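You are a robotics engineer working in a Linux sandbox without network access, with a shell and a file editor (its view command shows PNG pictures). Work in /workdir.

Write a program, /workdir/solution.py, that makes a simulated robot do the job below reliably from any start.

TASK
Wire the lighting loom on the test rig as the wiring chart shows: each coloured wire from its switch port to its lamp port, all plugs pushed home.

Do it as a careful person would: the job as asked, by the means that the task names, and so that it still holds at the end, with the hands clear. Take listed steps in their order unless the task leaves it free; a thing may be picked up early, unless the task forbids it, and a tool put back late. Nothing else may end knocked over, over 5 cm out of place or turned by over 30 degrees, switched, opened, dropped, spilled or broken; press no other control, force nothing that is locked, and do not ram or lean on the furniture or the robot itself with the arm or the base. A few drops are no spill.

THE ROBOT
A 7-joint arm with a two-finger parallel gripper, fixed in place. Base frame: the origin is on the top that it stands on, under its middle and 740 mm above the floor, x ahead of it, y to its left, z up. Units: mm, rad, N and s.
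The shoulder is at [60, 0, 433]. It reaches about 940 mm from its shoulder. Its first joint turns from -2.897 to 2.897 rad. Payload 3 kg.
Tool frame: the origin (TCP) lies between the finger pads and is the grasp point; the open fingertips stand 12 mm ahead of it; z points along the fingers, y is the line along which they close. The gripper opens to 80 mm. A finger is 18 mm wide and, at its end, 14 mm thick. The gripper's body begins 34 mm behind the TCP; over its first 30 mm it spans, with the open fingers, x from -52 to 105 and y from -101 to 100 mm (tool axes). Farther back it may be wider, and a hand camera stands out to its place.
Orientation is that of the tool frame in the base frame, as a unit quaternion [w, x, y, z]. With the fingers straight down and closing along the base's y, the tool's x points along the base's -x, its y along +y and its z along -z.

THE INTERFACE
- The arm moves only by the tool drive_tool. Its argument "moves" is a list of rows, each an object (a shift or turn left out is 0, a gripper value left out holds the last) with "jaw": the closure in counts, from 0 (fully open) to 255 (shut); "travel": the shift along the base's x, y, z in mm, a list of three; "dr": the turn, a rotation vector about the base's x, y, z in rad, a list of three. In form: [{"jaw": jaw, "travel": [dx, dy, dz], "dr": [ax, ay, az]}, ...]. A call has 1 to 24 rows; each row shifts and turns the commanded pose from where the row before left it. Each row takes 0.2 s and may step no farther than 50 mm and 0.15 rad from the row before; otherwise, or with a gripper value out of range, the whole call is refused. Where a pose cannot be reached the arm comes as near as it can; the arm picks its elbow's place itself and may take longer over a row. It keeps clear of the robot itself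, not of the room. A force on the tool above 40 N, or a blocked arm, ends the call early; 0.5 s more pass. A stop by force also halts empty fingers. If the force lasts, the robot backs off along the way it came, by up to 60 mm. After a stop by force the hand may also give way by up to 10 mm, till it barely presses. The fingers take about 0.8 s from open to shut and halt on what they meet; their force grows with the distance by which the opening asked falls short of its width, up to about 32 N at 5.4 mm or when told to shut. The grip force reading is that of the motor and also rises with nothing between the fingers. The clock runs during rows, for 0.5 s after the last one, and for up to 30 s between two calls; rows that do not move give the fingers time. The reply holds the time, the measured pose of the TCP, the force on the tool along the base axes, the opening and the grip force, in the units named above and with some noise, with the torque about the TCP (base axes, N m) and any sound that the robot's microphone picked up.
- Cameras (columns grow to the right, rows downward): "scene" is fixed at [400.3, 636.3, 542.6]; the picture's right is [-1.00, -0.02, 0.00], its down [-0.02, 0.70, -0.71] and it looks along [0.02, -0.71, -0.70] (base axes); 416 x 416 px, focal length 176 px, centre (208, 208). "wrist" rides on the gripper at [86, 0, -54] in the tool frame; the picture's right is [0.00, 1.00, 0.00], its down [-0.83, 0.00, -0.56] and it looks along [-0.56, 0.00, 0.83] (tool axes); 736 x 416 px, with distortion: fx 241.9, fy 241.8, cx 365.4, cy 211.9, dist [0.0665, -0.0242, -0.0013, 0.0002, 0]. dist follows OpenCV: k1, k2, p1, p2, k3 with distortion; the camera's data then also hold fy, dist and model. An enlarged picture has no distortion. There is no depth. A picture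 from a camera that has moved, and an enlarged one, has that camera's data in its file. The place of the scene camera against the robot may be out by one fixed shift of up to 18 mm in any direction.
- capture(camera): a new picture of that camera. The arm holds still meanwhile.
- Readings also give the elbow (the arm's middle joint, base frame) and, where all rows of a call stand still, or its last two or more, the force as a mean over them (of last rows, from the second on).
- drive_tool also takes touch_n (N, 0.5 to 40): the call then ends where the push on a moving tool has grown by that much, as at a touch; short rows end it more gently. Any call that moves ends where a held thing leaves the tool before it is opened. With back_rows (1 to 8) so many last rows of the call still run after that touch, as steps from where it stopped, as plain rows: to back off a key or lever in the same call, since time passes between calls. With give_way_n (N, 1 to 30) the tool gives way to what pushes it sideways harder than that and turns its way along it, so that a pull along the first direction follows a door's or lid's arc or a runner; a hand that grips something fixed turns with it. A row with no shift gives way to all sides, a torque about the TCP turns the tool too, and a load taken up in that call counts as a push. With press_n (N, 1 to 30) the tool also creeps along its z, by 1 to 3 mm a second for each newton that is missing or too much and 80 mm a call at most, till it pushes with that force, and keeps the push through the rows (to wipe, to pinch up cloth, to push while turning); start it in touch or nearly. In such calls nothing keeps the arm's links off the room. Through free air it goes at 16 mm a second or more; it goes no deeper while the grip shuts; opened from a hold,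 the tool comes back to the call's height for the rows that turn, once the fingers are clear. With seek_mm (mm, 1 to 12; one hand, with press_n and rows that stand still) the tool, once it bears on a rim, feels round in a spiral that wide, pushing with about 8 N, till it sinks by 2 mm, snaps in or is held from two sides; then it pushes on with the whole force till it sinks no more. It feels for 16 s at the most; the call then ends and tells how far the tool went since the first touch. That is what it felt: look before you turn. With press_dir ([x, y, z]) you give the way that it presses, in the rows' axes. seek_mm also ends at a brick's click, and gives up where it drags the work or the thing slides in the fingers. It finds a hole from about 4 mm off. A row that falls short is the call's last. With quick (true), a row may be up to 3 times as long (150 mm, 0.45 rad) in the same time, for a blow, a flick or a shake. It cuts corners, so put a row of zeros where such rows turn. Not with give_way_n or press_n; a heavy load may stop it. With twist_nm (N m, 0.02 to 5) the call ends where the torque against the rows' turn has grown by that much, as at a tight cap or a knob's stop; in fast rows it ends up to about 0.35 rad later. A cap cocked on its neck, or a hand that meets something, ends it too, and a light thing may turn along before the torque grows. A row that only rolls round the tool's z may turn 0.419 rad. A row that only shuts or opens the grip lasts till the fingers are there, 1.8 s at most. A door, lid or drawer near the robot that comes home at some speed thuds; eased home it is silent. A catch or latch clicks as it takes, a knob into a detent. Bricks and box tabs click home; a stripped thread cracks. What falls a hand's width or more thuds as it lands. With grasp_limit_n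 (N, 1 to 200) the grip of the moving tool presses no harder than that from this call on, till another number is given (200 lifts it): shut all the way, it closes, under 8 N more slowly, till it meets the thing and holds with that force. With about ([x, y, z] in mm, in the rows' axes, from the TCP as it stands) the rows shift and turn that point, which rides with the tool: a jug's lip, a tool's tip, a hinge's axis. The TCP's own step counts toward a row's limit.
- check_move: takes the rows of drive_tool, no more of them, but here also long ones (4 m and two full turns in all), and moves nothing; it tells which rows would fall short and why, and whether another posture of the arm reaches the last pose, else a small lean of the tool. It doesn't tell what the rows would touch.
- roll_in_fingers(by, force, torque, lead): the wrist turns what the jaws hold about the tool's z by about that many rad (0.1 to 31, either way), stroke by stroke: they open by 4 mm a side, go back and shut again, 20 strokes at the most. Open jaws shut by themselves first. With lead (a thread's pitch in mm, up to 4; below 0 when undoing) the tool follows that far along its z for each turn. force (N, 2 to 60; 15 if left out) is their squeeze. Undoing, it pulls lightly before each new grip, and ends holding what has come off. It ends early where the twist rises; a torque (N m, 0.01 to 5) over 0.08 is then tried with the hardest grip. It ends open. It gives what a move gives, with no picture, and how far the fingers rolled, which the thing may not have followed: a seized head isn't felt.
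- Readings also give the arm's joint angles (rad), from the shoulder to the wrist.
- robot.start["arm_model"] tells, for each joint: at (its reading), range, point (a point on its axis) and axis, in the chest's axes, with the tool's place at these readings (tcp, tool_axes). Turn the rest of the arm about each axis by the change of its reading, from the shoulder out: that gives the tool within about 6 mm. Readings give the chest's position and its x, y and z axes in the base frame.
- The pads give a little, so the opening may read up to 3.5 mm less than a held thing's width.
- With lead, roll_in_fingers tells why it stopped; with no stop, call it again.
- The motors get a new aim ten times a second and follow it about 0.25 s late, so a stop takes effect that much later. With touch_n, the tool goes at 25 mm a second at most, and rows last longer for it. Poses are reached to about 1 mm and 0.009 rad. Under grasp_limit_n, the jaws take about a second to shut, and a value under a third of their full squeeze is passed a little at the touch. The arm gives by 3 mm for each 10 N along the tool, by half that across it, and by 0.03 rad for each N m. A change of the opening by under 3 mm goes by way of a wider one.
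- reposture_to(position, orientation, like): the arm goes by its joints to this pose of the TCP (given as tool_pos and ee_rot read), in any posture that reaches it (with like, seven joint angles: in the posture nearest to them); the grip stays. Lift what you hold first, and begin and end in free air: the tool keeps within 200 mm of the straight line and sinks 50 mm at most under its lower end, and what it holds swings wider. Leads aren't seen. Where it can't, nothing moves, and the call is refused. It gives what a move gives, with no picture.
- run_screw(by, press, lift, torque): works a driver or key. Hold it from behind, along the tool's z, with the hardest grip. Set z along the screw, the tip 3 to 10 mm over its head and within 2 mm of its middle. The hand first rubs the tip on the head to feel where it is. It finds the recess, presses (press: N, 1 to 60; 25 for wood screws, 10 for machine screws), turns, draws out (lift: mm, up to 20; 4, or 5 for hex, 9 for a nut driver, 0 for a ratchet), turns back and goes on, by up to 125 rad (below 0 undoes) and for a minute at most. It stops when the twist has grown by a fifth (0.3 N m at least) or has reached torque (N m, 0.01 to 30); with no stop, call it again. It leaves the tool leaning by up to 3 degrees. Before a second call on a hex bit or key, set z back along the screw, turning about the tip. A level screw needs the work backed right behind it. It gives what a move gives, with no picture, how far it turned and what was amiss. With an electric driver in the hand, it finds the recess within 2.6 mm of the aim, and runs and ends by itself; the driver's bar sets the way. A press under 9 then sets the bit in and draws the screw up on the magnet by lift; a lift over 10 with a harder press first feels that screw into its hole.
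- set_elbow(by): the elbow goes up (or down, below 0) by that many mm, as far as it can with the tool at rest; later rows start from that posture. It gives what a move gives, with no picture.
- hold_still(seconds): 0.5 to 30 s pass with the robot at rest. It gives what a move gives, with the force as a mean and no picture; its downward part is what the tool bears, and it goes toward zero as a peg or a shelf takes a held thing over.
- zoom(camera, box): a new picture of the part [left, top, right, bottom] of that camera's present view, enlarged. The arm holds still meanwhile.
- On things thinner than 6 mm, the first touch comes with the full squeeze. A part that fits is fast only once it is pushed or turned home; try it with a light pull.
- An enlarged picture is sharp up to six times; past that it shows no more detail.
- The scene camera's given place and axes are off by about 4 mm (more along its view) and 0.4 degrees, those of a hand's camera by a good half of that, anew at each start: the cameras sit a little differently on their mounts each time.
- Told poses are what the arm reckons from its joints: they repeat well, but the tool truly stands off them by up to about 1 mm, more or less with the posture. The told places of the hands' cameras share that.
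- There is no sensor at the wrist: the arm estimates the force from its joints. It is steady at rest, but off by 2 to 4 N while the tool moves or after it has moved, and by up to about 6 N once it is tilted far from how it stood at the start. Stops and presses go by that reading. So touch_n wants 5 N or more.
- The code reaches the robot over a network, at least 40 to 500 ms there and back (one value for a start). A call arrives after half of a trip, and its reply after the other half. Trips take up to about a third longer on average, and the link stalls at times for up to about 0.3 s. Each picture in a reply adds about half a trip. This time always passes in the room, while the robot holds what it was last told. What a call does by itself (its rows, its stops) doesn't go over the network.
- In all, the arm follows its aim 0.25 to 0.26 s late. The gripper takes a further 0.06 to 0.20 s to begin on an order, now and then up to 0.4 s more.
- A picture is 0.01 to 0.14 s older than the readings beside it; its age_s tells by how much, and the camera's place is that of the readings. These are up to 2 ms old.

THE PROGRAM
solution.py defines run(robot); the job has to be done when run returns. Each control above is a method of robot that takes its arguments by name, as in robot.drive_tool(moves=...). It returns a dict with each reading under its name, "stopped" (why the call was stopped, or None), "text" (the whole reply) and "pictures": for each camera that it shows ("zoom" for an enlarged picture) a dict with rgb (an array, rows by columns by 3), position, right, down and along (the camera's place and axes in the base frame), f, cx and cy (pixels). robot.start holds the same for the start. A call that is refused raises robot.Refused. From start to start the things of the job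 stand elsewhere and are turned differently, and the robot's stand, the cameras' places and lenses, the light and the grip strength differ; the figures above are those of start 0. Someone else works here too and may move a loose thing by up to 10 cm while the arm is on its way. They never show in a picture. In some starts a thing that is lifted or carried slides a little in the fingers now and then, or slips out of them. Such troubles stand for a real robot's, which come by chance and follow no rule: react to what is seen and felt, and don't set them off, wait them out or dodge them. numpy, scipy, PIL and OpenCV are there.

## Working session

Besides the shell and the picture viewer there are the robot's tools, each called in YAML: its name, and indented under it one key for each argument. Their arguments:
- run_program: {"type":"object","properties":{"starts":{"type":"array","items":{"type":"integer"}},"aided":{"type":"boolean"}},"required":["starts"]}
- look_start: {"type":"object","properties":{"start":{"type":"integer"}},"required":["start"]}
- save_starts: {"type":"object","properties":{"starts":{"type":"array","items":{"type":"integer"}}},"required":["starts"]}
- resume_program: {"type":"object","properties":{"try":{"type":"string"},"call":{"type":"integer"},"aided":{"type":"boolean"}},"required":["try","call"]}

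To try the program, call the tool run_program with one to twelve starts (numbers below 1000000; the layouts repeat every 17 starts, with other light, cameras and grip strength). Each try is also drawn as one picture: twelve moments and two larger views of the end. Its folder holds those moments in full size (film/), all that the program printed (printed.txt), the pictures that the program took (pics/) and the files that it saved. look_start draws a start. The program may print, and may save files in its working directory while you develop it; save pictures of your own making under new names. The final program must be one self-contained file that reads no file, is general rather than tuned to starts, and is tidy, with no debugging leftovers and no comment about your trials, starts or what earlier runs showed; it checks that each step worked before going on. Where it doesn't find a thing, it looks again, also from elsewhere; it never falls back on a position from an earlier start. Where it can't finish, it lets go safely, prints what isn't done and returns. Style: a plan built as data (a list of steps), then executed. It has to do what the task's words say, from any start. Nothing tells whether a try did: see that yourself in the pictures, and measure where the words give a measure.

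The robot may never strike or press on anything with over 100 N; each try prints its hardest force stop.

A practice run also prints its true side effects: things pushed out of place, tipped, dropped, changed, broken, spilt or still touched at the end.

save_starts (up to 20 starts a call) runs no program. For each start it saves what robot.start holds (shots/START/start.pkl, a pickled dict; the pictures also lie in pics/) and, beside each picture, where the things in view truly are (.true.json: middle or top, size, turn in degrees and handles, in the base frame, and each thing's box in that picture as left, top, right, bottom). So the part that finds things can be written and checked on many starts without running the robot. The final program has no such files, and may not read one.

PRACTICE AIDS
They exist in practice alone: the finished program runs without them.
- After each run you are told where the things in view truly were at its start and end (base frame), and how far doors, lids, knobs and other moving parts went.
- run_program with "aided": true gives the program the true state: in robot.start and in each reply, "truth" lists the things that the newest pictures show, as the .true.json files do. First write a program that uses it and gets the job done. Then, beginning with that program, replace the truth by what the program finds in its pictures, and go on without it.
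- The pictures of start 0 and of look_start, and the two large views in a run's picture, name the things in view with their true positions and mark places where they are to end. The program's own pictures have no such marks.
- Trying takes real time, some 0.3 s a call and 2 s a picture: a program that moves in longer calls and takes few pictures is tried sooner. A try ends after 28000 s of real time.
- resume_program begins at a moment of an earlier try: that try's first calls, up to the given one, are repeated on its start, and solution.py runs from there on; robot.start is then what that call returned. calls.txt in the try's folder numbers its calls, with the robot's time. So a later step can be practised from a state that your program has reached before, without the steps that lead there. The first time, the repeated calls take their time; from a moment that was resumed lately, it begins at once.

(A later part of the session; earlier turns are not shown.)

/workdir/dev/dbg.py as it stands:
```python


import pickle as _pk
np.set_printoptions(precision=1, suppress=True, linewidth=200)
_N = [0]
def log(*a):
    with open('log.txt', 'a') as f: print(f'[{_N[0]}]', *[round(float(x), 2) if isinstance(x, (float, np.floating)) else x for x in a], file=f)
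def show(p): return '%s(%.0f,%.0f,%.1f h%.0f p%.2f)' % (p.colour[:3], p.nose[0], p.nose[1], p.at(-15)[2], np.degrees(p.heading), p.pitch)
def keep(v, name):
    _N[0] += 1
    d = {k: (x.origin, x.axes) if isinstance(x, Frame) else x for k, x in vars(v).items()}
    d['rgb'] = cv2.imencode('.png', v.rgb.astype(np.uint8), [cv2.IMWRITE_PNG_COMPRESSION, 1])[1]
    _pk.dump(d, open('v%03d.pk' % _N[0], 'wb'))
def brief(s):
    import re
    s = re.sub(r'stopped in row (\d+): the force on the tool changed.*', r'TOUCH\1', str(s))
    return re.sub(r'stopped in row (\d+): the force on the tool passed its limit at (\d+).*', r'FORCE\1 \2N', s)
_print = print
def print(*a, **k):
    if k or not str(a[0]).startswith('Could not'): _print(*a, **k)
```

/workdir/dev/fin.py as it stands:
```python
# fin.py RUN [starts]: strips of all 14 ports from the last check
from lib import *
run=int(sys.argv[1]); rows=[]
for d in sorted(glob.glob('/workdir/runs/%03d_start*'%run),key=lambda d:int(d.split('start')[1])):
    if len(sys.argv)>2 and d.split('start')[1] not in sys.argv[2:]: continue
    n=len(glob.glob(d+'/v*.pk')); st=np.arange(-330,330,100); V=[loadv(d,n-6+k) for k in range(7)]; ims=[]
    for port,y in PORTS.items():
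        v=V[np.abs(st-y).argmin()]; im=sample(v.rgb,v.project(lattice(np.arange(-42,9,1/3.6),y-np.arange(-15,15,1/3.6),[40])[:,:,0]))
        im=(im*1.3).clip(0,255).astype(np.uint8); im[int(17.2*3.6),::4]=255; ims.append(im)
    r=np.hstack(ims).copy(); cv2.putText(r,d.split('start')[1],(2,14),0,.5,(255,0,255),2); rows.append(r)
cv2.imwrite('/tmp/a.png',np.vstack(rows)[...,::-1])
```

```bash
cd /workdir; python3 dev/sm.py 28 | head -150; cd dev; python3 fin.py 28; cd ..; wc -l src/*.py; cat build.sh
```

```text
# 85 bla1 blaL redL red6 gre5 greL yel3 yelL whi4 whiL blu2 bluL ora7 [oraL 82:-87,-341,-43 S4 rg] | chk 14 (0.77, -0.8)
# 88 bla1 blaL whi4 [whiL 32:-48,113,-8 L1 !somet 36:-36,133,2 L3] bluL [blu2 46:-53,275,37 W8 53:-85,235,18 L1] yel3 yelL [gre5 68:-77,-146,-29/-99,-102,13 L3 !somet 72:-77,-146,-28/-99,-102,14 U6 rg] [greL 78:-62,-155,-52 W11 85:-60,-105,-38 L0] red6 [redL 95:-104,-124,32 W7 102:-247,-197,-35 L0] oraL ora7 | chk 14 (0.75, -1.1)
# 91 redL red6 ora7 oraL greL [gre5 46:-11,-121,-38 W8 53:-60,-72,-1 L1] yel3 [yelL 63:-91,-9,76 U16 rg 71:-102,-8,52 L1] bla1 blaL bluL [blu2 91:-56,214,8 W8 98:-117,228,-11 L0] whi4 whiL | chk 14 (0.74, -0.5)
# 92 redL red6 [ora7 28:-154,-306,13/-163,-265,13 U5 rg] [oraL 34:-152,-319,-57 U6 rg NO SN EASED EASED SHAKE NO SN EASED EASED !home 41:-132,-262,-169 S8 48:-116,-236,-91 L9] [gre5 56:-53,-63,17/-67,-62,-11 W7 63:-52,-64,16/-120,-31,0 L0] [greL 68:-52,-62,22 L4 !missed 75:-25,-12,19 W22 82:-47,-25,32 L4] yel3 yelL whiL whi4 [blaL 110:-156,114,-11/-167,-26,-35 U6 rg] bla1 bluL [blu2 126:-156,197,-10 S6 rg NO SN EASED EASED SHAKE NO SN EASED EASED !home 133:-77,110,66 L4 rg NO SN EASED EASED SHAKE SHORT NO SN EASED EASED !home 140:-82,108,51 U5 rg SHAKE NO SN !hole SHORT 147:-78,86,28 L0] | chk 14 (0.75, -0.6)
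# 94 bla1 blaL [whiL 27:-49,40,-26/-19,71,-30 W14 34:-56,44,-27/-34,87,-15 L2] whi4 bluL blu2 redL red6 [gre5 64:-50,-131,16/-62,-90,17 S9 rg] greL ora7 [oraL 83:-40,-345,-28 W9 90:-84,-304,-52 U15 rg] yel3 yelL | chk 14 (0.76, -0.4)
# 96 bla1 blaL bluL blu2 redL red6 ora7 [oraL 52:-93,-345,-43 U8 rg 60:-73,-248,-1 L0] greL gre5 yel3 [yelL 86:-28,-39,19 W8 93:-97,-44,8 L0] whi4 whiL | chk 14 (0.76, -0.2)
# 98 blaL bla1 [bluL 27:-131,239,-16/-145,199,-6 S7 rg] blu2 redL red6 gre5 [greL 56:-18,-84,48 W8 63:-86,-166,25 L0 NO SN] yel3 yelL [ora7 78:-80,-345,-7/-75,-303,-7 S5 82:-80,-345,-7/-63,-273,1 U7 rg NO SN EASED EASED SHAKE NO SN EASED] [oraL 92:-79,-353,-45 U4 rg SHAKE] whi4 whiL | chk 14 (0.72, -0.6)
# 99 whi4 whiL bluL blu2 [bla1 37:-114,162,-10/-121,120,-11 W8 44:-220,121,7/-114,162,-8 L0] [blaL 49:-114,165,-18 U6 rg 54:-68,169,-2 L0] ora7 oraL [red6 69:-164,-161,34/-140,-196,34 S5 rg 74:-136,-96,15/-140,-196,39 S4 rg] [redL 80:-128,-252,-5 U4 rg] gre5 greL yel3 yelL | chk 14 (0.74, -0.3)
# 101 bluL blu2 [blaL 27:-37,164,30/-94,133,-155 W9 34:-40,158,7/-151,143,-6 L0] bla1 redL red6 yel3 yelL ora7 [oraL 69:-43,-344,-33 W11 SHORT STRAI SHORT 79:-152,-310,-61 W8 86:-162,-281,-66 L1] [gre5 91:-149,-30,11/-139,-65,-11 W9 SHORT SHORT STRAI 101:-205,-73,39/-179,-76,41 W8 108:-245,-90,15/-180,-76,42 U9~ rg NO SN EASED EASED SHAKE NO SN EASED EASED !home 119:-92,-36,-8 L0] [greL srv 129:-248,14,84 L1] whi4 whiL | chk 14 (0.75, -0.5)
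# 112 blaL bla1 [bluL 27:-112,276,25/-104,235,27 S5 rg] [blu2 33:-91,226,21 W7 40:-216,144,-17 L1] gre5 greL [redL 55:-100,-183,-17/-113,-212,-14 U6 rg] red6 yel3 yelL whi4 whiL ora7 [oraL 91:-52,-322,-24 U5 rg SHAKE NO SN EASED EASED !home 98:-74,-255,0 L2 NO SN EASED EASED] | chk 14 (0.75, -0.7)
  196 src/a_base.py
   65 src/b_rig.py
   76 src/c_ports.py
   56 src/d_colours.py
  273 src/e_plugs.py
   76 src/f_chart.py
  259 src/g_grips.py
  198 src/h_arm.py
  515 src/j_work.py
   77 src/k_plan.py
 1791 total
#!/bin/bash
cd /workdir
if [ "$1" = final ]; then cat src/[a-y]_*.py | grep -v '#dbg$' > solution.py; else cat src/[a-y]_*.py dev/dbg.py $1 > solution.py; fi
python3 -c "import ast;ast.parse(open('solution.py').read())"; wc -l solution.py
```

View /tmp/a.png

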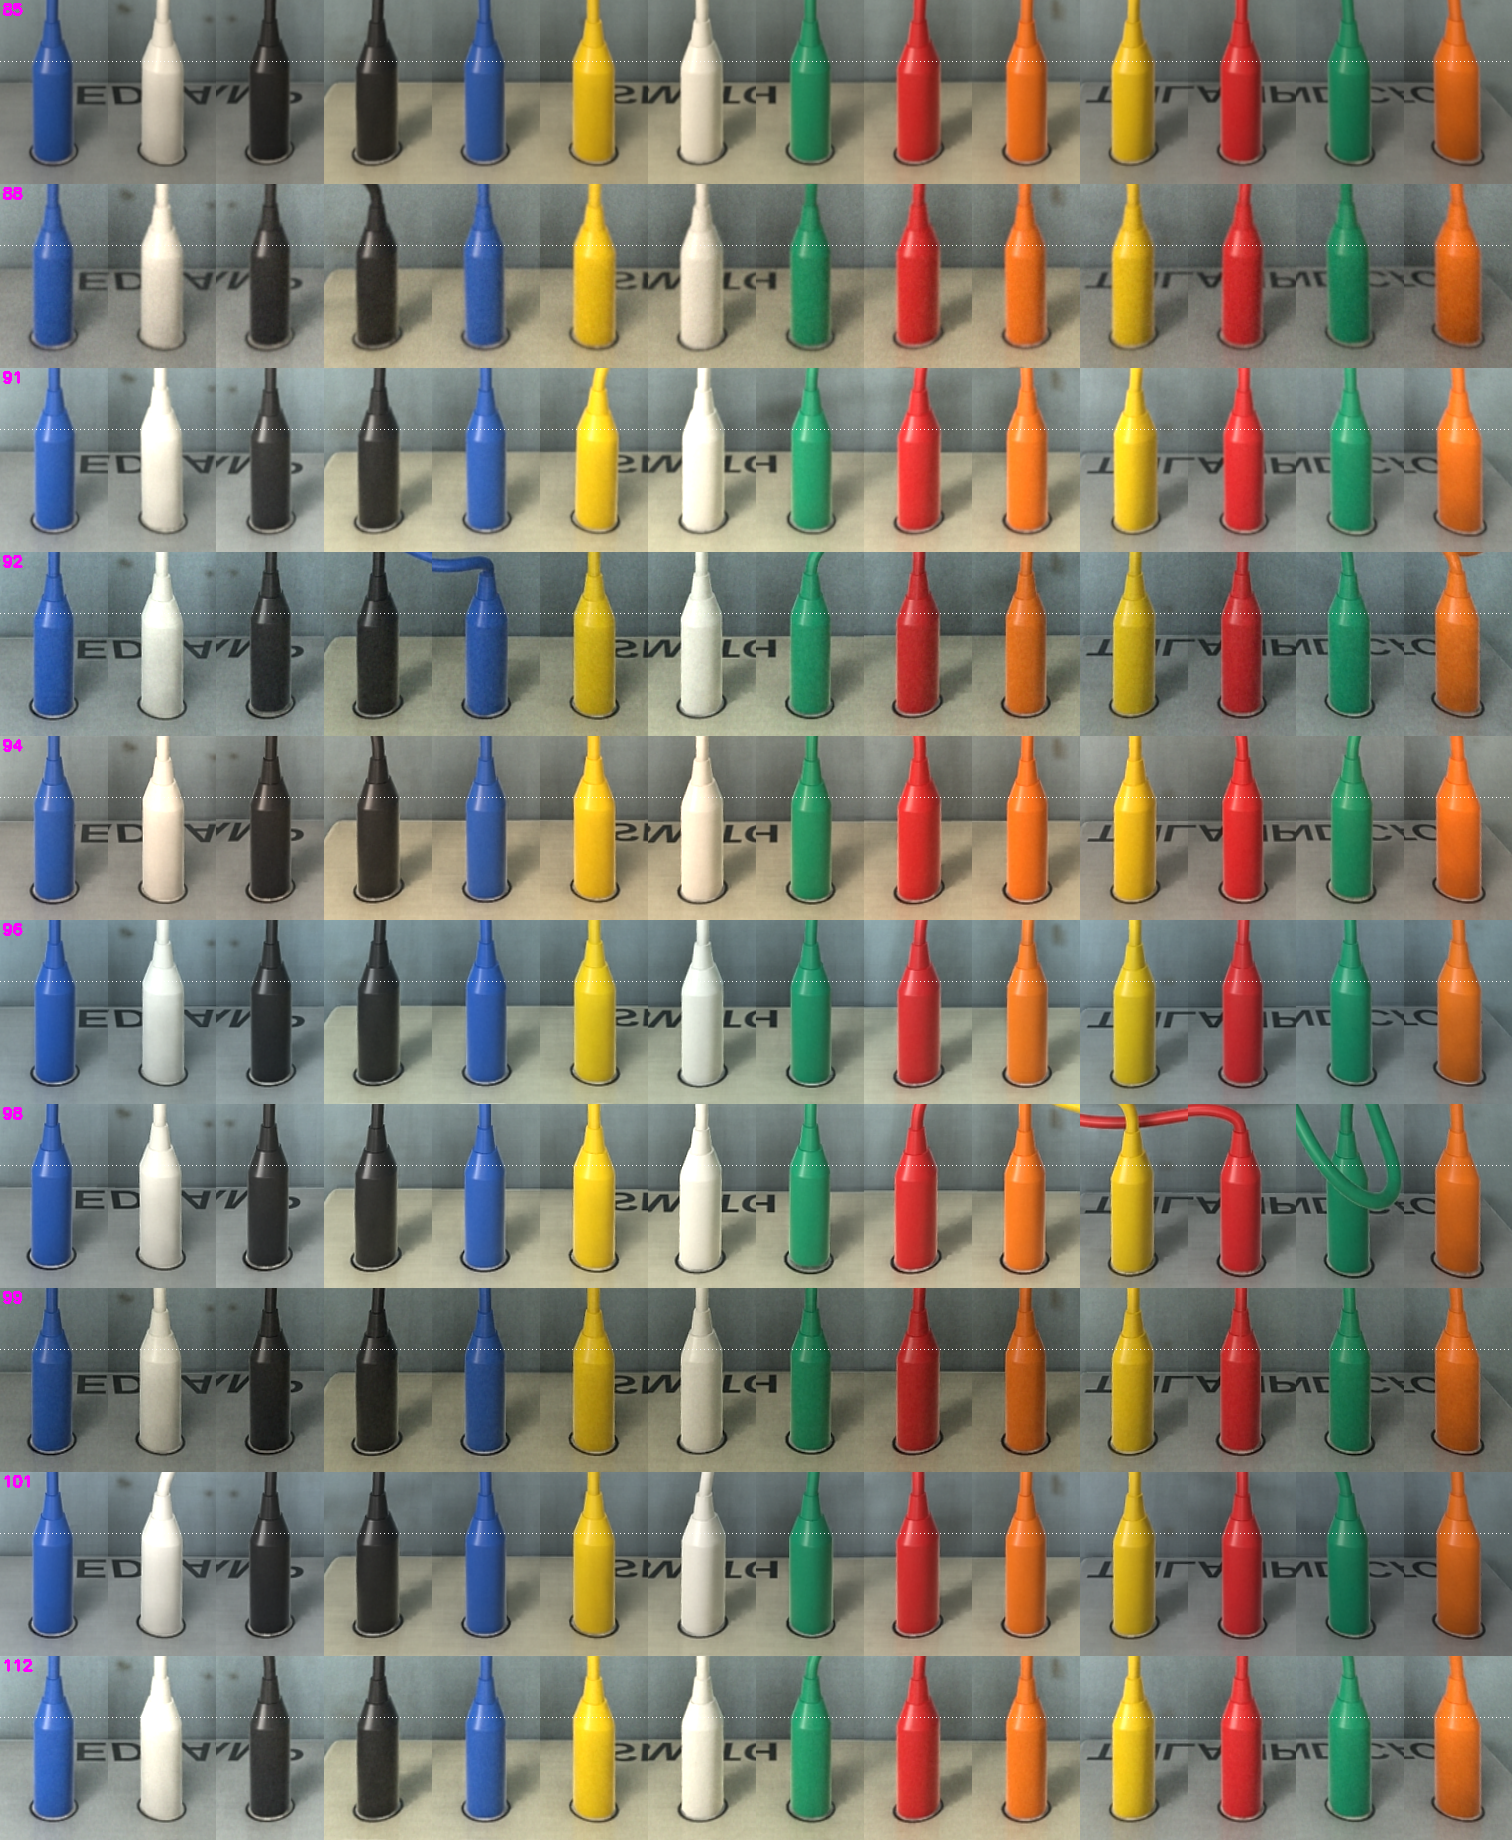

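```bash
cd /workdir; cat src/a_base.py src/b_rig.py src/c_ports.py src/d_colours.py
```

```text
"""Wires the lighting loom on the test rig as its chart shows.

Most of the work is done in the rig's frame: the origin lies on the bench under switch port 4,
x points into the rig, y to the left of someone who faces it, z up.
"""
import itertools
from collections import Counter, namedtuple

import cv2
import numpy as np
from scipy import ndimage
from scipy.optimize import least_squares, linear_sum_assignment
from scipy.spatial import cKDTree
from scipy.spatial.transform import Rotation

UP = np.array([0.0, 0.0, 1.0])

# The rig: where each port lies along its front, in mm.
PORTS = {
    "HEADLAMP: HIGH": 280, "HEADLAMP: LOW": 240, "HEADLAMP: EARTH": 200,
    **{f"SWITCH {n}": 160 - 40 * n for n in range(1, 8)},
    "TAIL LAMP: TAIL": -195, "TAIL LAMP: STOP": -235,
    "INDICATOR: LEFT": -305, "INDICATOR: RIGHT": -345,
}
PORT_Z = 40.0
RIG_TOP = 80.0
BENCH_DEPTH = 340.0


class Trouble(Exception):
    """A step did not have the effect that it should have had."""


# ---------------------------------------------------------------- geometry

def wrap(angle):
    return (angle + np.pi) % (2 * np.pi) - np.pi


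def unit(vectors):
    return vectors / (np.linalg.norm(vectors, axis=-1, keepdims=True) + 1e-9)


def turn(rotvec):
    return Rotation.from_rotvec(rotvec).as_matrix()


def ahead(heading):
    return np.array([np.cos(heading), np.sin(heading), 0.0])


def aside(heading):
    return np.array([-np.sin(heading), np.cos(heading), 0.0])


def heading_of(vectors):
    return np.arctan2(vectors[..., 1], vectors[..., 0])


def tool_axes(heading, lean):
    """Fingers down and leaning toward the heading, with the camera behind them."""
    z = ahead(heading) * np.sin(lean) - UP * np.cos(lean)
    y = aside(heading)
    return np.column_stack([np.cross(y, z), y, z])


def lattice(*ranges):
    return np.stack(np.meshgrid(*ranges, indexing="ij"), -1).astype(float)


class Frame:
    """A place and axes; local coordinates go out by to_world and come in by to_local."""

    def __init__(self, origin, axes):
        self.origin, self.axes = np.array(origin, float), np.array(axes, float)

    @classmethod
    def level(cls, x, y, heading):
        return cls([x, y, 0.0], turn(UP * heading))

    @classmethod
    def of_tool(cls, reply):
        return cls(reply["tool_pos"], Rotation.from_quat(np.roll(reply["ee_rot"], -1)).as_matrix())

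    def to_world(self, points):
        return np.asarray(points, float) @ self.axes.T + self.origin

    def to_local(self, points):
        return (np.asarray(points, float) - self.origin) @ self.axes

    def carry(self, inner):
        return Frame(self.to_world(inner.origin), self.axes @ inner.axes)

    def relate(self, other):
        return Frame(self.to_local(other.origin), self.axes.T @ other.axes)

    def inverse(self):
        return self.relate(Frame.level(0, 0, 0))


def hand_pose(x, y, z, heading=0.0, lean=0.0):
    return Frame([x, y, z], tool_axes(heading, lean))


def at_height(pose, z):
    return Frame([*pose.origin[:2], z], pose.axes)


def shifted(pose, shift):
    return Frame(pose.origin + shift, pose.axes)


def port_place(port):
    return np.array([0.0, PORTS[port], PORT_Z])


# ---------------------------------------------------------------- pictures

def sample(image, pixels, outside=0.0):
    """The image's values at an array of (column, row) places."""
    flat = np.asarray(pixels, np.float32).reshape(-1, 2)
    padded = np.pad(flat, ((0, -len(flat) % 1024), (0, 0))).reshape(-1, 1024, 2)
    values = cv2.remap(image, padded, None, cv2.INTER_LINEAR, borderValue=(outside,) * 4)
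    return values.reshape((-1,) + image.shape[2:])[:len(flat)].reshape(np.shape(pixels)[:-1] + image.shape[2:])


class View:
    """One picture with its camera."""

    def __init__(self, picture):
        self.rgb = np.asarray(picture["rgb"], np.float32)
        axes = np.column_stack([picture["right"], picture["down"], picture["along"]])
        self.camera = Frame(picture["position"], Rotation.from_matrix(axes).as_matrix())
        self.focal = np.array([picture["f"], picture.get("fy") or picture["f"]], float)
        self.centre = np.array([picture["cx"], picture["cy"]], float) - 0.5
        self.dist = picture.get("dist")
        self.base = None
        self.tool = None
        self.opening = None
        self.maps = None
        self.cover = None

    def project(self, points):
        local = self.camera.to_local(points)
        depth = np.maximum(local[..., 2], 1e-3)
        x, y = local[..., 0] / depth, local[..., 1] / depth
        r2 = x * x + y * y
        if self.dist is not None:
            k1, k2, p1, p2, k3 = self.dist
            r = np.minimum(r2, 3.3)
            gain = 1 + r * (k1 + r * (k2 + r * k3))
            x, y = (x * gain + 2 * p1 * x * y + p2 * (r + 2 * x * x),
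                    y * gain + 2 * p2 * x * y + p1 * (r + 2 * y * y))
        pixels = np.stack([x, y], -1) * self.focal + self.centre
        return np.where((r2 < 4.0)[..., None], pixels, -1000.0)

    def inside(self, pixels, margin=1):
        size = np.array(self.rgb.shape[1::-1])
        return np.all((pixels >= margin) & (pixels <= size - 1 - margin), -1)

    def rays(self, pixels):
        flat = (np.asarray(pixels, float) - self.centre) / self.focal
        if self.dist is not None:
            straight = cv2.undistortPoints(flat.reshape(-1, 1, 2), np.eye(3), np.asarray(self.dist, float))
            flat = straight.reshape(flat.shape)
        return unit(np.concatenate([flat, np.ones_like(flat[..., :1])], -1)) @ self.camera.axes.T

    def on_level(self, pixels, z):
        """Where the rays through the pixels reach the height z."""
        rays = self.rays(pixels)
        return self.camera.origin + rays * (z - self.camera.origin[2]) / np.minimum(rays[..., 2:], -1e-3)

    def behind_fingers(self, points):
        """Which points the fingers or the gripper's body hide from the hand's camera."""
        if self.tool is None:
            return np.zeros(np.shape(points)[:-1], bool)
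        eye = self.tool.to_local(self.camera.origin)
        ray = self.tool.to_local(points) - eye
        hidden = np.zeros(ray.shape[:-1], bool)
        for x in (11.0, 0.0, -11.0):
            share = (x - eye[0]) / np.minimum(ray[..., 0], -1e-3)
            y = np.abs(eye[1] + share * ray[..., 1]) - self.opening / 2
            z = eye[2] + share * ray[..., 2]
            finger = (z < 13.5) & (y > -1.5) & (y < 17 + np.clip(-z, 0, 30) * 0.5)
            hidden |= (share < 1) & (finger | (z < -31))
        return hidden

    def shows(self, points):
        return self.inside(self.project(points)) & ~self.behind_fingers(points)


def tones(rgb):
    """Log brightness, redness and yellowness: shade changes only the first."""
    r, g, b = np.moveaxis(np.log(np.asarray(rgb, np.float32) + 6.0), -1, 0)
    return np.stack([(r + g + b) / 3, r - g, (r + g) / 2 - b], -1)


# ---------------------------------------------------------------- finding the rig

RED_LAMP = np.array([35.0, -215.0, 98.0])


def rig_swatches():
    """Points on the rig and the bench, with their rough tones and their weights."""
    grey, cream, bench = (140, 142, 140), (205, 200, 165), (135, 160, 170)
    patches = [
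        ((10, 60), np.arange(-130, 131, 20), RIG_TOP, cream, 1.5),
        ((25, 45), (-130, -112, 112, 130), RIG_TOP, cream, 1.5),
        ((27, 43), np.arange(-90, 91, 20), RIG_TOP, (75, 75, 72), 1.0),
        ((10, 35), (186, 294, -178, -252, -360), RIG_TOP, grey, 1.0),
        ((28, 42), (233, 247), 102, (200, 200, 190), 2.0),
        ((30, 40), (-220, -210), 98, (165, 35, 40), 1.0),
        ((33, 37), (-308, -342), 91, (200, 120, 35), 1.0),
        ((-60, -120), np.arange(-340, 301, 40), 0, bench, 0.7),
    ]
    points, colours, weights = [], [], []
    for xs, ys, z, colour, weight in patches:
        patch = lattice(xs, ys, [z]).reshape(-1, 3)
        points.append(patch)
        colours += [colour] * len(patch)
        weights += [weight] * len(patch)
    return np.vstack(points), tones(colours), np.array(weights)


def rig_likeness(view, shades, poses):
    """How well the picture matches the rig at each (x, y, heading): about 1 at best."""
    points, wanted, weights = rig_swatches()
    cos, sin = np.cos(poses[:, 2:]), np.sin(poses[:, 2:])
    world = np.stack([poses[:, :1] + cos * points[:, 0] - sin * points[:, 1],
                      poses[:, 1:2] + sin * points[:, 0] + cos * points[:, 1],
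                      0 * cos + points[:, 2]], -1)
    weight = (weights * view.shows(world))[..., None]
    total = weight.sum(1, keepdims=True) + 1e-6
    seen = sample(shades, view.project(world))
    seen = seen - (seen * weight).sum(1, keepdims=True) / total
    model = wanted - (wanted * weight).sum(1, keepdims=True) / total
    spread = np.sqrt((weight * seen ** 2).sum((1, 2)) * (weight * model ** 2).sum((1, 2))) + 1e-6
    return (weight * seen * model).sum((1, 2)) / spread * np.sqrt(total.ravel() / weights.sum())


def spot_rig(view):
    """The best guess (likeness, frame) at the rig in one picture, searched from each red spot."""
    shades = tones(view.rgb)
    red = ((shades[..., 1] > 0.6) & (view.rgb[..., 0] > 50)).astype(np.uint8)
    red = cv2.morphologyEx(red, cv2.MORPH_OPEN, np.ones((3, 3), np.uint8))
    headings = np.arange(0, 2 * np.pi, 0.03)
    offsets = np.array([(turn(UP * h) @ RED_LAMP)[:2] for h in headings])
    nudges = lattice(*[np.arange(-3, 4)] * 3).reshape(-1, 3) * [1, 1, 0.003]
    best = (0.0, None)
    for spot in cv2.connectedComponentsWithStats(red)[3][1:]:
        lamp = view.on_level(spot, RED_LAMP[2])[:2]
        if np.linalg.norm(lamp) > 1100:
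            continue
        poses = np.column_stack([lamp - offsets, headings])
        for step in (6, 3, 1):
            poses = poses[rig_likeness(view, shades, poses).argmax()] + nudges * step
        likeness = rig_likeness(view, shades, poses)
        if likeness.max() > best[0]:
            best = (likeness.max(), Frame.level(*poses[likeness.argmax()]))
    return best

# ---------------------------------------------------------------- the ports

def port_pattern(scale):
    """A port as seen from the front: hole, chamfer, bright ring, dark outline, panel."""
    reach = np.arange(-7.5, 7.6, scale)
    radius = np.linalg.norm(lattice(reach, reach), axis=-1)
    shade = np.interp(radius, [2.0, 2.4, 3.0, 3.4, 5.7, 6.1, 6.5, 6.9], [0.15, 0.55, 0.55, 1, 1, 0.2, 0.2, 0.8])
    return cv2.GaussianBlur(shade.astype(np.float32), (0, 0), 0.3 / scale)


def peak(scores):
    """The place of the highest score, to a fraction of a cell."""
    index = np.array(np.unravel_index(scores.argmax(), scores.shape))
    place = index.astype(float)
    for axis, step in enumerate(np.eye(scores.ndim, dtype=int)):
        if 0 < index[axis] < scores.shape[axis] - 1:
            low, top, high = (scores[tuple(index + k * step)] for k in (-1, 0, 1))
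            place[axis] += 0.5 * (high - low) / (2 * top - low - high + 1e-9)
    return place


def port_scores(view, place, reach, scale=0.25, strip=slice(None)):
    """How much the panel looks like an empty port, or an upright strip of one, on a grid round the place."""
    span = np.arange(-reach - 7.5, reach + 7.6, scale)
    patch = sample(view.rgb.mean(-1), view.project(place + lattice([0], span, span)[0]))
    return cv2.matchTemplate(patch[strip], port_pattern(scale)[strip], cv2.TM_CCOEFF_NORMED)


def find_port(view, place, reach, scale=0.25):
    """Where an empty port near the place shows on the panel, or None."""
    scores = port_scores(view, place, reach, scale)
    found = place + np.r_[0, peak(scores) * scale - reach]
    rim = found + lattice([0], [-4, 4], [-4, 4])
    return found if scores.max() > 0.62 and view.shows(rim).all() else None


def port_is_open(view, port):
    """Whether the port shows with no plug in it and no wire across it."""
    return port_scores(view, port_place(port), 3, strip=slice(12, -12)).max() > 0.68


def find_ports(view, reach):
    """The pixels of the empty ports that the picture shows large enough, by name."""
    pixels = {}
    for name, y in PORTS.items():
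        place = np.array([0, y, PORT_Z])
        cross = view.project(place + [[0, 0, 0], [0, 1, 0], [0, 0, 1]])
        if view.inside(cross).all() and np.linalg.svd(cross[1:] - cross[0])[1][1] > 0.7:
            found = find_port(view, place, reach)
            if found is not None:
                pixels[name] = view.project(found)
    return pixels


def fit_ports(sightings, free_mount):
    """The corrections to the rig's frame and to the camera's mount that best explain the ports seen."""
    cameras = [view.camera for view, _ in sightings]

    def corrections(x):
        return Frame.level(x[0], x[1], x[2] / 300), Frame(x[3:6], turn(x[6:9] / 500))

    def misfit(x):
        rig, mount = corrections(x)
        terms = [x[3:] * (0.4 if free_mount else 100.0)]
        for (view, pixels), camera in zip(sightings, cameras):
            view.camera = camera.carry(mount)
            places = rig.to_world([[0, PORTS[name], PORT_Z] for name in pixels])
            per_pixel = view.camera.to_local(places)[:, 2:] / view.focal
            terms.append(((view.project(places) - list(pixels.values())) * per_pixel).ravel() / 0.5)
            view.camera = camera
        return np.concatenate(terms)

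    fit = least_squares(misfit, np.zeros(9), loss="soft_l1")
    return (*corrections(fit.x), 0.5 * np.median(np.abs(fit.fun[6:])))


# ---------------------------------------------------------------- the wires' colours

HUES = {"red": 0.45, "orange": 1.05, "yellow": 1.45, "green": -2.9, "blue": -2.1}
COLOURS = [*HUES, "black", "white"]


def ramp(value, low, high):
    return np.clip((value - low) / (high - low), 0, 1)


def hue_shares(shades):
    """For each hue, how surely each pixel has it."""
    hue = np.arctan2(shades[..., 2], shades[..., 1])
    nearest = np.argmin([np.abs(wrap(hue - h)) for h in HUES.values()], 0)
    strength = np.hypot(shades[..., 1], shades[..., 2])
    return {colour: (nearest == k) * ramp(strength, 0.22, 0.5 if colour in ("blue", "green") else 0.8)
            for k, colour in enumerate(HUES)}


def against_bench(view):
    """The picture's tones less those of the bare bench round each pixel."""
    shades = tones(cv2.GaussianBlur(view.rgb, (0, 0), 0.6))
    small = np.ascontiguousarray(shades[2::4, 2::4])
    floor = view.on_level(lattice(*map(np.arange, small.shape[:2]))[..., ::-1] * 4 + 2, 0)
    bench = (floor[..., 0] < -5) & (floor[..., 0] > -BENCH_DEPTH) & (np.abs(floor[..., 1]) < 500)
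    bench &= ~view.behind_fingers(floor)
    usual = np.median(small[bench] if bench.sum() > 50 else small.reshape(-1, 3), 0)
    bare = bench & (np.abs(small - usual) < [0.7, 0.06, 0.06]).all(-1)
    weight = cv2.GaussianBlur(bare.astype(np.float32), (0, 0), 5)[..., None]
    local = (cv2.GaussianBlur(small * bare[..., None], (0, 0), 5) + 0.002 * usual) / (weight + 0.002)
    return shades - cv2.resize(local, shades.shape[1::-1])


def colour_maps(view):
    """For each wire colour, a map of how surely each pixel shows it; also notes what covers the bench at all."""
    if view.maps is None:
        shades = against_bench(view)
        bright, red, yellow = np.moveaxis(shades, -1, 0)
        maps = hue_shares(shades - np.float32([0, 0.05, 0.05]))
        plain = 1 - ramp(np.hypot(red - 0.1, yellow - 0.1), 0.15, 0.3)
        fringe = ndimage.maximum_filter(maps["red"] + maps["orange"] + maps["yellow"], 7)
        neutral = (1 - fringe) * np.clip(1.2 * (red + yellow), 0, 0.25)
        maps["black"] = ndimage.grey_closing(plain * ramp(neutral - bright, 0.55, 0.85), 3)
        maps["white"] = plain * (1 - fringe) * ramp(0.6 * bright + 1.6 * (red + yellow), 0.1, 0.3)
        view.maps = {colour: share.astype(np.float32) for colour, share in maps.items()}
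        view.cover = np.float32(np.minimum(sum(maps.values()) + ramp(bright, 0.12, 0.25), 1))
    return view.maps


def evidence(view, colour, pixels):
    """How surely the pixels show the colour, and how far they can tell: other wires may hide it."""
    maps = colour_maps(view)
    others = sum(share for name, share in maps.items() if name != colour)
    return sample(maps[colour], pixels), np.clip(1 - sample(others, pixels), 0, 1)
```

```bash
cd /workdir; cat src/h_arm.py src/k_plan.py
```

```text
# ---------------------------------------------------------------- the arm

WRIST_OFFSET, WRIST_HEIGHT = 88.0, 207.0     # from the tool's axis and from the TCP
UPPER_ARM, FOREARM = 326.6, 392.8
FULL_FOLD, FULL_STRETCH = 228.0, 712.0       # from the shoulder to the wrist
BACK_BEND = 0.3                              # how far the forearm may lean out over the tool's axis
WRIST_TURN = 2.25                            # how far the hand may head to the right of the arm
READY = hand_pose(-160, 0, 180)
EASED_GRIP, SOFT_GRIP, FULL_GRIP = 2, 7, 200
STILL = {"travel": [0, 0, 0], "dr": [0, 0, 0]}


def jaw_counts(gap):
    return int(np.clip(round(255 * (1 - gap / 80)), 0, 255))


class Arm:
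    """The robot's controls, in the rig's frame."""

    def __init__(self, robot):
        self.robot = robot
        self.reply = robot.start
        self.rig = Frame.level(0, 0, 0)
        self.mount = Frame.level(0, 0, 0)
        self.order = Frame.of_tool(robot.start)
        self.tool_from_camera = View(robot.start["pictures"]["wrist"]).camera.relate(self.order)
        self.shoulder = np.add(robot.start["chest position"], robot.start["arm_model"]["point"][0])
        self.heard = Counter()
        self.width_met = 0.0

    @property
    def tool(self):
        return self.rig.relate(Frame.of_tool(self.reply))

    @property
    def aim(self):
        return self.rig.relate(self.order)

    @property
    def force(self):
        return np.array(self.reply["ft_force"]) @ self.rig.axes

    @property
    def opening(self):
        return self.reply["opening"]

    def wrist_to_shoulder(self, pose):
        """How far the shoulder would be from the wrist, across the tool's axis and back along it."""
        x, y, z = np.moveaxis(pose.to_local(self.rig.to_local(self.shoulder)), -1, 0)
        return np.hypot(x, y) - WRIST_OFFSET, -z - WRIST_HEIGHT

    def overreach(self, pose):
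        """By how much the wrist would be too far from the shoulder, in mm."""
        return np.hypot(*self.wrist_to_shoulder(pose)) - FULL_STRETCH

    def cramped(self, pose):
        """Whether the wrist or the elbow would have to go past a stop, as they would close to the robot."""
        across, back = self.wrist_to_shoulder(pose)
        span = np.hypot(across, back)
        at_wrist = np.arccos(np.minimum((span ** 2 + FOREARM ** 2 - UPPER_ARM ** 2) / (2 * span * FOREARM), 1))
        outward = unit((pose.origin - self.rig.to_local(self.shoulder)) * [1, 1, 0])
        bend = at_wrist - np.arctan2(across, back) + (outward @ np.cross(UP, pose.axes[:, 2])) ** 2
        turned = heading_of(outward) - heading_of(np.cross(pose.axes[:, 1], UP))
        return (bend > BACK_BEND) | (span < FULL_FOLD) | (turned > WRIST_TURN)

    def rows_to(self, poses, step, swing):
        """Rows through the poses, rounded so that the rounding does not add up."""
        rows, last = [], self.order
        for pose in map(self.rig.carry, poses):
            shift = pose.origin - last.origin
            twist = Rotation.from_matrix(pose.axes @ last.axes.T).as_rotvec()
            shares = np.linspace(0, 1, int(max(np.linalg.norm(shift) / step, np.linalg.norm(twist) / swing)) + 2)
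            shifts, twists = (np.diff(np.outer(shares, whole).round(digits), axis=0).round(digits).tolist()
                              for whole, digits in ((shift, 1), (twist, 3)))
            rows += [{"travel": travel, "dr": dr} for travel, dr in zip(shifts, twists)]
            last = pose
        return rows

    def reaches(self, *poses):
        try:
            return "short" not in self.robot.check_move(moves=self.rows_to(poses, 1000.0, 4.0))["text"]
        except self.robot.Refused:
            return False

    def note(self, reply):
        """Keeps the reply and counts its sounds: a plug snaps as it comes home, and pops as it comes out."""
        self.reply = reply
        self.heard.update({sound: str(reply.get("heard")).count(sound) for sound in ("snap", "pop")})

    def drive(self, rows, **options):
        self.note(self.robot.drive_tool(moves=rows, **options))
        if self.reply["stopped"] or self.reply.get("heard"): log("   !", brief(self.reply["stopped"]), self.reply.get("heard"), self.tool.origin, self.force)  #dbg
        return not self.reply["stopped"]

    def after(self, rows):
        """The pose at which the rows end."""
        pose = self.order
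        for row in rows:
            pose = Frame(pose.origin + row["travel"], turn(row["dr"]) @ pose.axes)
        return pose

    def stands_at(self, pose):
        error = pose.relate(Frame.of_tool(self.reply))
        give = 0.4 * np.linalg.norm(self.force)
        return np.linalg.norm(error.origin) < 3.5 + give and Rotation.from_matrix(error.axes).magnitude() < 0.05

    def move(self, *poses, step=35.0, swing=None, gap=None, rest=0, **options):
        """Drives through the poses; tells whether it got to the last one without a stop and without falling short."""
        rows = self.rows_to(poses, step, swing or min(0.12, step / 150)) + [STILL] * rest
        if gap is not None:
            rows[0]["jaw"] = jaw_counts(gap)
        for first in range(0, len(rows), 24):
            self.order = self.after(rows[first:first + 24])
            if not self.drive(rows[first:first + 24], **options) or not self.stands_at(self.order):
                if not self.reply["stopped"]: log("  SHORT", self.aim.origin, self.tool.origin, np.array(self.reply["joint angles"]), self.force, [l for l in self.reply["text"].split("\n") if "short" in l or "command" in l])  #dbg
                self.order = Frame.of_tool(self.reply)
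                return False
            if "short" in self.reply["text"] or "command" in self.reply["text"]: log("  UNNOTICED", self.reply["text"][:300])  #dbg
        if rest > 1:
            self.order = Frame.of_tool(self.reply)
        return True

    def arrives(self, *poses, **options):
        """A move through free air; tells whether the arm could follow it to its end."""
        for way in (poses, poses[-1:]):
            if self.move(*way, **options):
                return True
            if self.reply["stopped"] or np.linalg.norm(self.force) > 12:
                raise Trouble("the hand was stopped on its way")
            if np.linalg.norm(self.tool.origin - poses[-1].origin) > 15:
                break
        return False

    def go(self, *poses, **options):
        if not self.arrives(*poses, **options):
            raise Trouble("the hand did not get where it was sent")

    def swing_to(self, pose):
        """Goes by the joints to a pose high over the bench, with the elbow up and the wrist not turned over."""
        goal = self.rig.carry(pose)
        bearing = heading_of(goal.origin - self.shoulder)
        self.note(self.robot.reposture_to(
            position=goal.origin.tolist(), like=[float(bearing), 0.4, 0, 2.3, 0, 0.5, 1.0],
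            orientation=np.roll(Rotation.from_matrix(goal.axes).as_quat(), 1).tolist()))
        self.order = Frame.of_tool(self.reply)

    def keep_posture(self):
        """Undoes a turned-over shoulder, which swings the elbow toward the wall, or wrist, which costs reach."""
        _, bend, twist, _, wrist, *_ = self.reply["joint angles"]
        if abs(twist) > 1.3 or abs(wrist) > 1.6:
            log("  STRAIGHTEN", np.array(self.reply["joint angles"]))  #dbg
            self.move(at_height(self.aim, max(self.aim.origin[2], 120)), shifted(READY, [0, -60, 20]))
            self.swing_to(READY)
        elif bend < 0.3:
            self.raise_elbow()

    def raise_elbow(self):
        if abs(self.reply["joint angles"][2]) > 0.4:
            self.note(self.robot.set_elbow(by=100))
            self.order = Frame.of_tool(self.reply)

    def feel_for_hole(self):
        self.drive([STILL] * 3, press_n=18, seek_mm=6, press_dir=self.rig.axes[:, 0].tolist())
        self.order = Frame.of_tool(self.reply)

    def set_gap(self, gap, limit=FULL_GRIP):
        for _ in range(2):
            if self.drive([{"jaw": jaw_counts(gap)}], grasp_limit_n=limit):
                return
            self.order = Frame.of_tool(self.reply)

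    def shut(self, gap=0.0):
        """Closes the fingers slowly till they meet something, then squeezes."""
        self.set_gap(gap, SOFT_GRIP)
        log("  soft", self.opening, self.force)  #dbg
        self.width_met = self.opening
        self.set_gap(gap)

    def view(self, reply, name):
        view = View(reply["pictures"][name])
        view.base, view.camera = self.rig.inverse(), self.rig.relate(view.camera)
        view.tool, view.opening = view.camera.carry(self.tool_from_camera), self.opening
        view.camera = view.camera.carry(self.mount)
        keep(view, name)  #dbg
        return view

    def look(self):
        return self.view(self.robot.capture(camera="wrist"), "wrist")

    def look_closely(self, points):
        """An enlarged picture of the points."""
        wide = View(self.robot.start["pictures"]["wrist"])
        wide.camera = self.tool.carry(self.tool_from_camera.relate(self.mount))
        pixels = np.clip(wide.project(points), 0, wide.rgb.shape[1::-1]).reshape(-1, 2)
        box = [int(edge) for edge in (*pixels.min(0), *pixels.max(0))]
        return self.view(self.robot.zoom(camera="wrist", box=box), "zoom")


# ---------------------------------------------------------------- the plan

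Step = namedtuple("Step", "title action arguments tries")

PREPARATION = [
    Step("locate the rig", Fitter.locate_rig, (), 3),
    Step("read the chart", Fitter.read_chart, (), 2),
    Step("find the plugs", Fitter.survey, (), 1),
]
CHECK = Step("check the ports", Fitter.check_ports, (), 1)
PRESS = Step("press the plugs home", Fitter.press_home, (), 2)
PARK = Step("take the hand clear", Fitter.park, (), 2)
ROUNDS = 3


def dragging(first, second):
    """How likely a wire with the first plugs is to drag one with the second plugs up against the rig."""
    lines = [np.vstack([plug.at(np.arange(-230, 1, 10)) for plug in plugs])[:, :2] for plugs in (first, second)]
    distance = np.linalg.norm(lines[0][:, None] - lines[1], axis=-1).min()
    lead = max(plug.nose[0] for plug in second) - max(plug.nose[0] for plug in first)
    return ramp(-distance, -40, -20) * ramp(lead, -5, 50)


def hindrance(fitter, first, second):
    """How much harder the second wire's plugs are to get at once the first wire is moved and plugged in."""
    if not fitter.loose[first] or not fitter.loose[second]:
        return 0.0
    total = 8 * dragging(fitter.loose[first], fitter.loose[second])
    for port, plug in itertools.product(fitter.open_ports(first), fitter.loose[second]):
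        start, goal = fitter.plug_for(first, port).nose[1], PORTS[port]
        x, y, _ = plug.at(-15)
        way = np.sign(goal - start)
        beneath = 1 - ramp(abs(goal - y), 25, 45)
        swept = ramp(way * (y - start), -30, 0) * ramp(way * (goal - y), -40, 60)
        total += beneath * (0.7 + 2.5 * ramp(x, -80, -50))
        total += swept * 1.5 * (1 + ramp(-x, 100, 150) + ramp(x, -70, -45))
    return total


def wiring_plan(fitter):
    """A step for each wire that is left, in an order that buries none of them under several others."""
    colours = [colour for colour in fitter.chart if fitter.open_ports(colour)]
    costs = {pair: hindrance(fitter, *pair) for pair in itertools.permutations(colours, 2)}

    def burial(order):
        return sum(sum(costs[earlier, colour] for earlier in order[:k]) ** 2 for k, colour in enumerate(order))

    return [Step(f"lead the {colour} wire from {' to '.join(fitter.chart[colour])}", Fitter.connect, (colour,), 7)
            for colour in min(itertools.permutations(colours), key=burial)] + [PRESS]


def execute(fitter, step):
    """Tries a step as often as it allows, checking the ports whenever a plug was heard to come out."""
    for _ in range(step.tries):
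        worked = attempt(fitter, step.title, step.action, *step.arguments)
        if fitter.arm.heard["pop"]:
            attempt(fitter, CHECK.title, CHECK.action)
        if worked:
            return True
    return False


def run(robot):
    fitter = Fitter(robot)
    if not all(execute(fitter, step) for step in PREPARATION):
        print("Not done: no wire is plugged in.")
        return
    for _ in range(ROUNDS):
        for step in wiring_plan(fitter):
            if fitter.arm.reply["t"] > 1800 and step is not PRESS: continue  #dbg
            execute(fitter, step)
        if len(fitter.filled) == len(PORTS):
            break
    execute(fitter, PARK)
    undone = [f"{colour} to {port}" for colour, ports in fitter.chart.items() for port in ports
              if port not in fitter.filled or fitter.gaps.get(port, 0) > STUCK_GAP]
    print(f"Not done: {', '.join(undone)}." if undone else "All seven wires are plugged in as the chart shows.")
```

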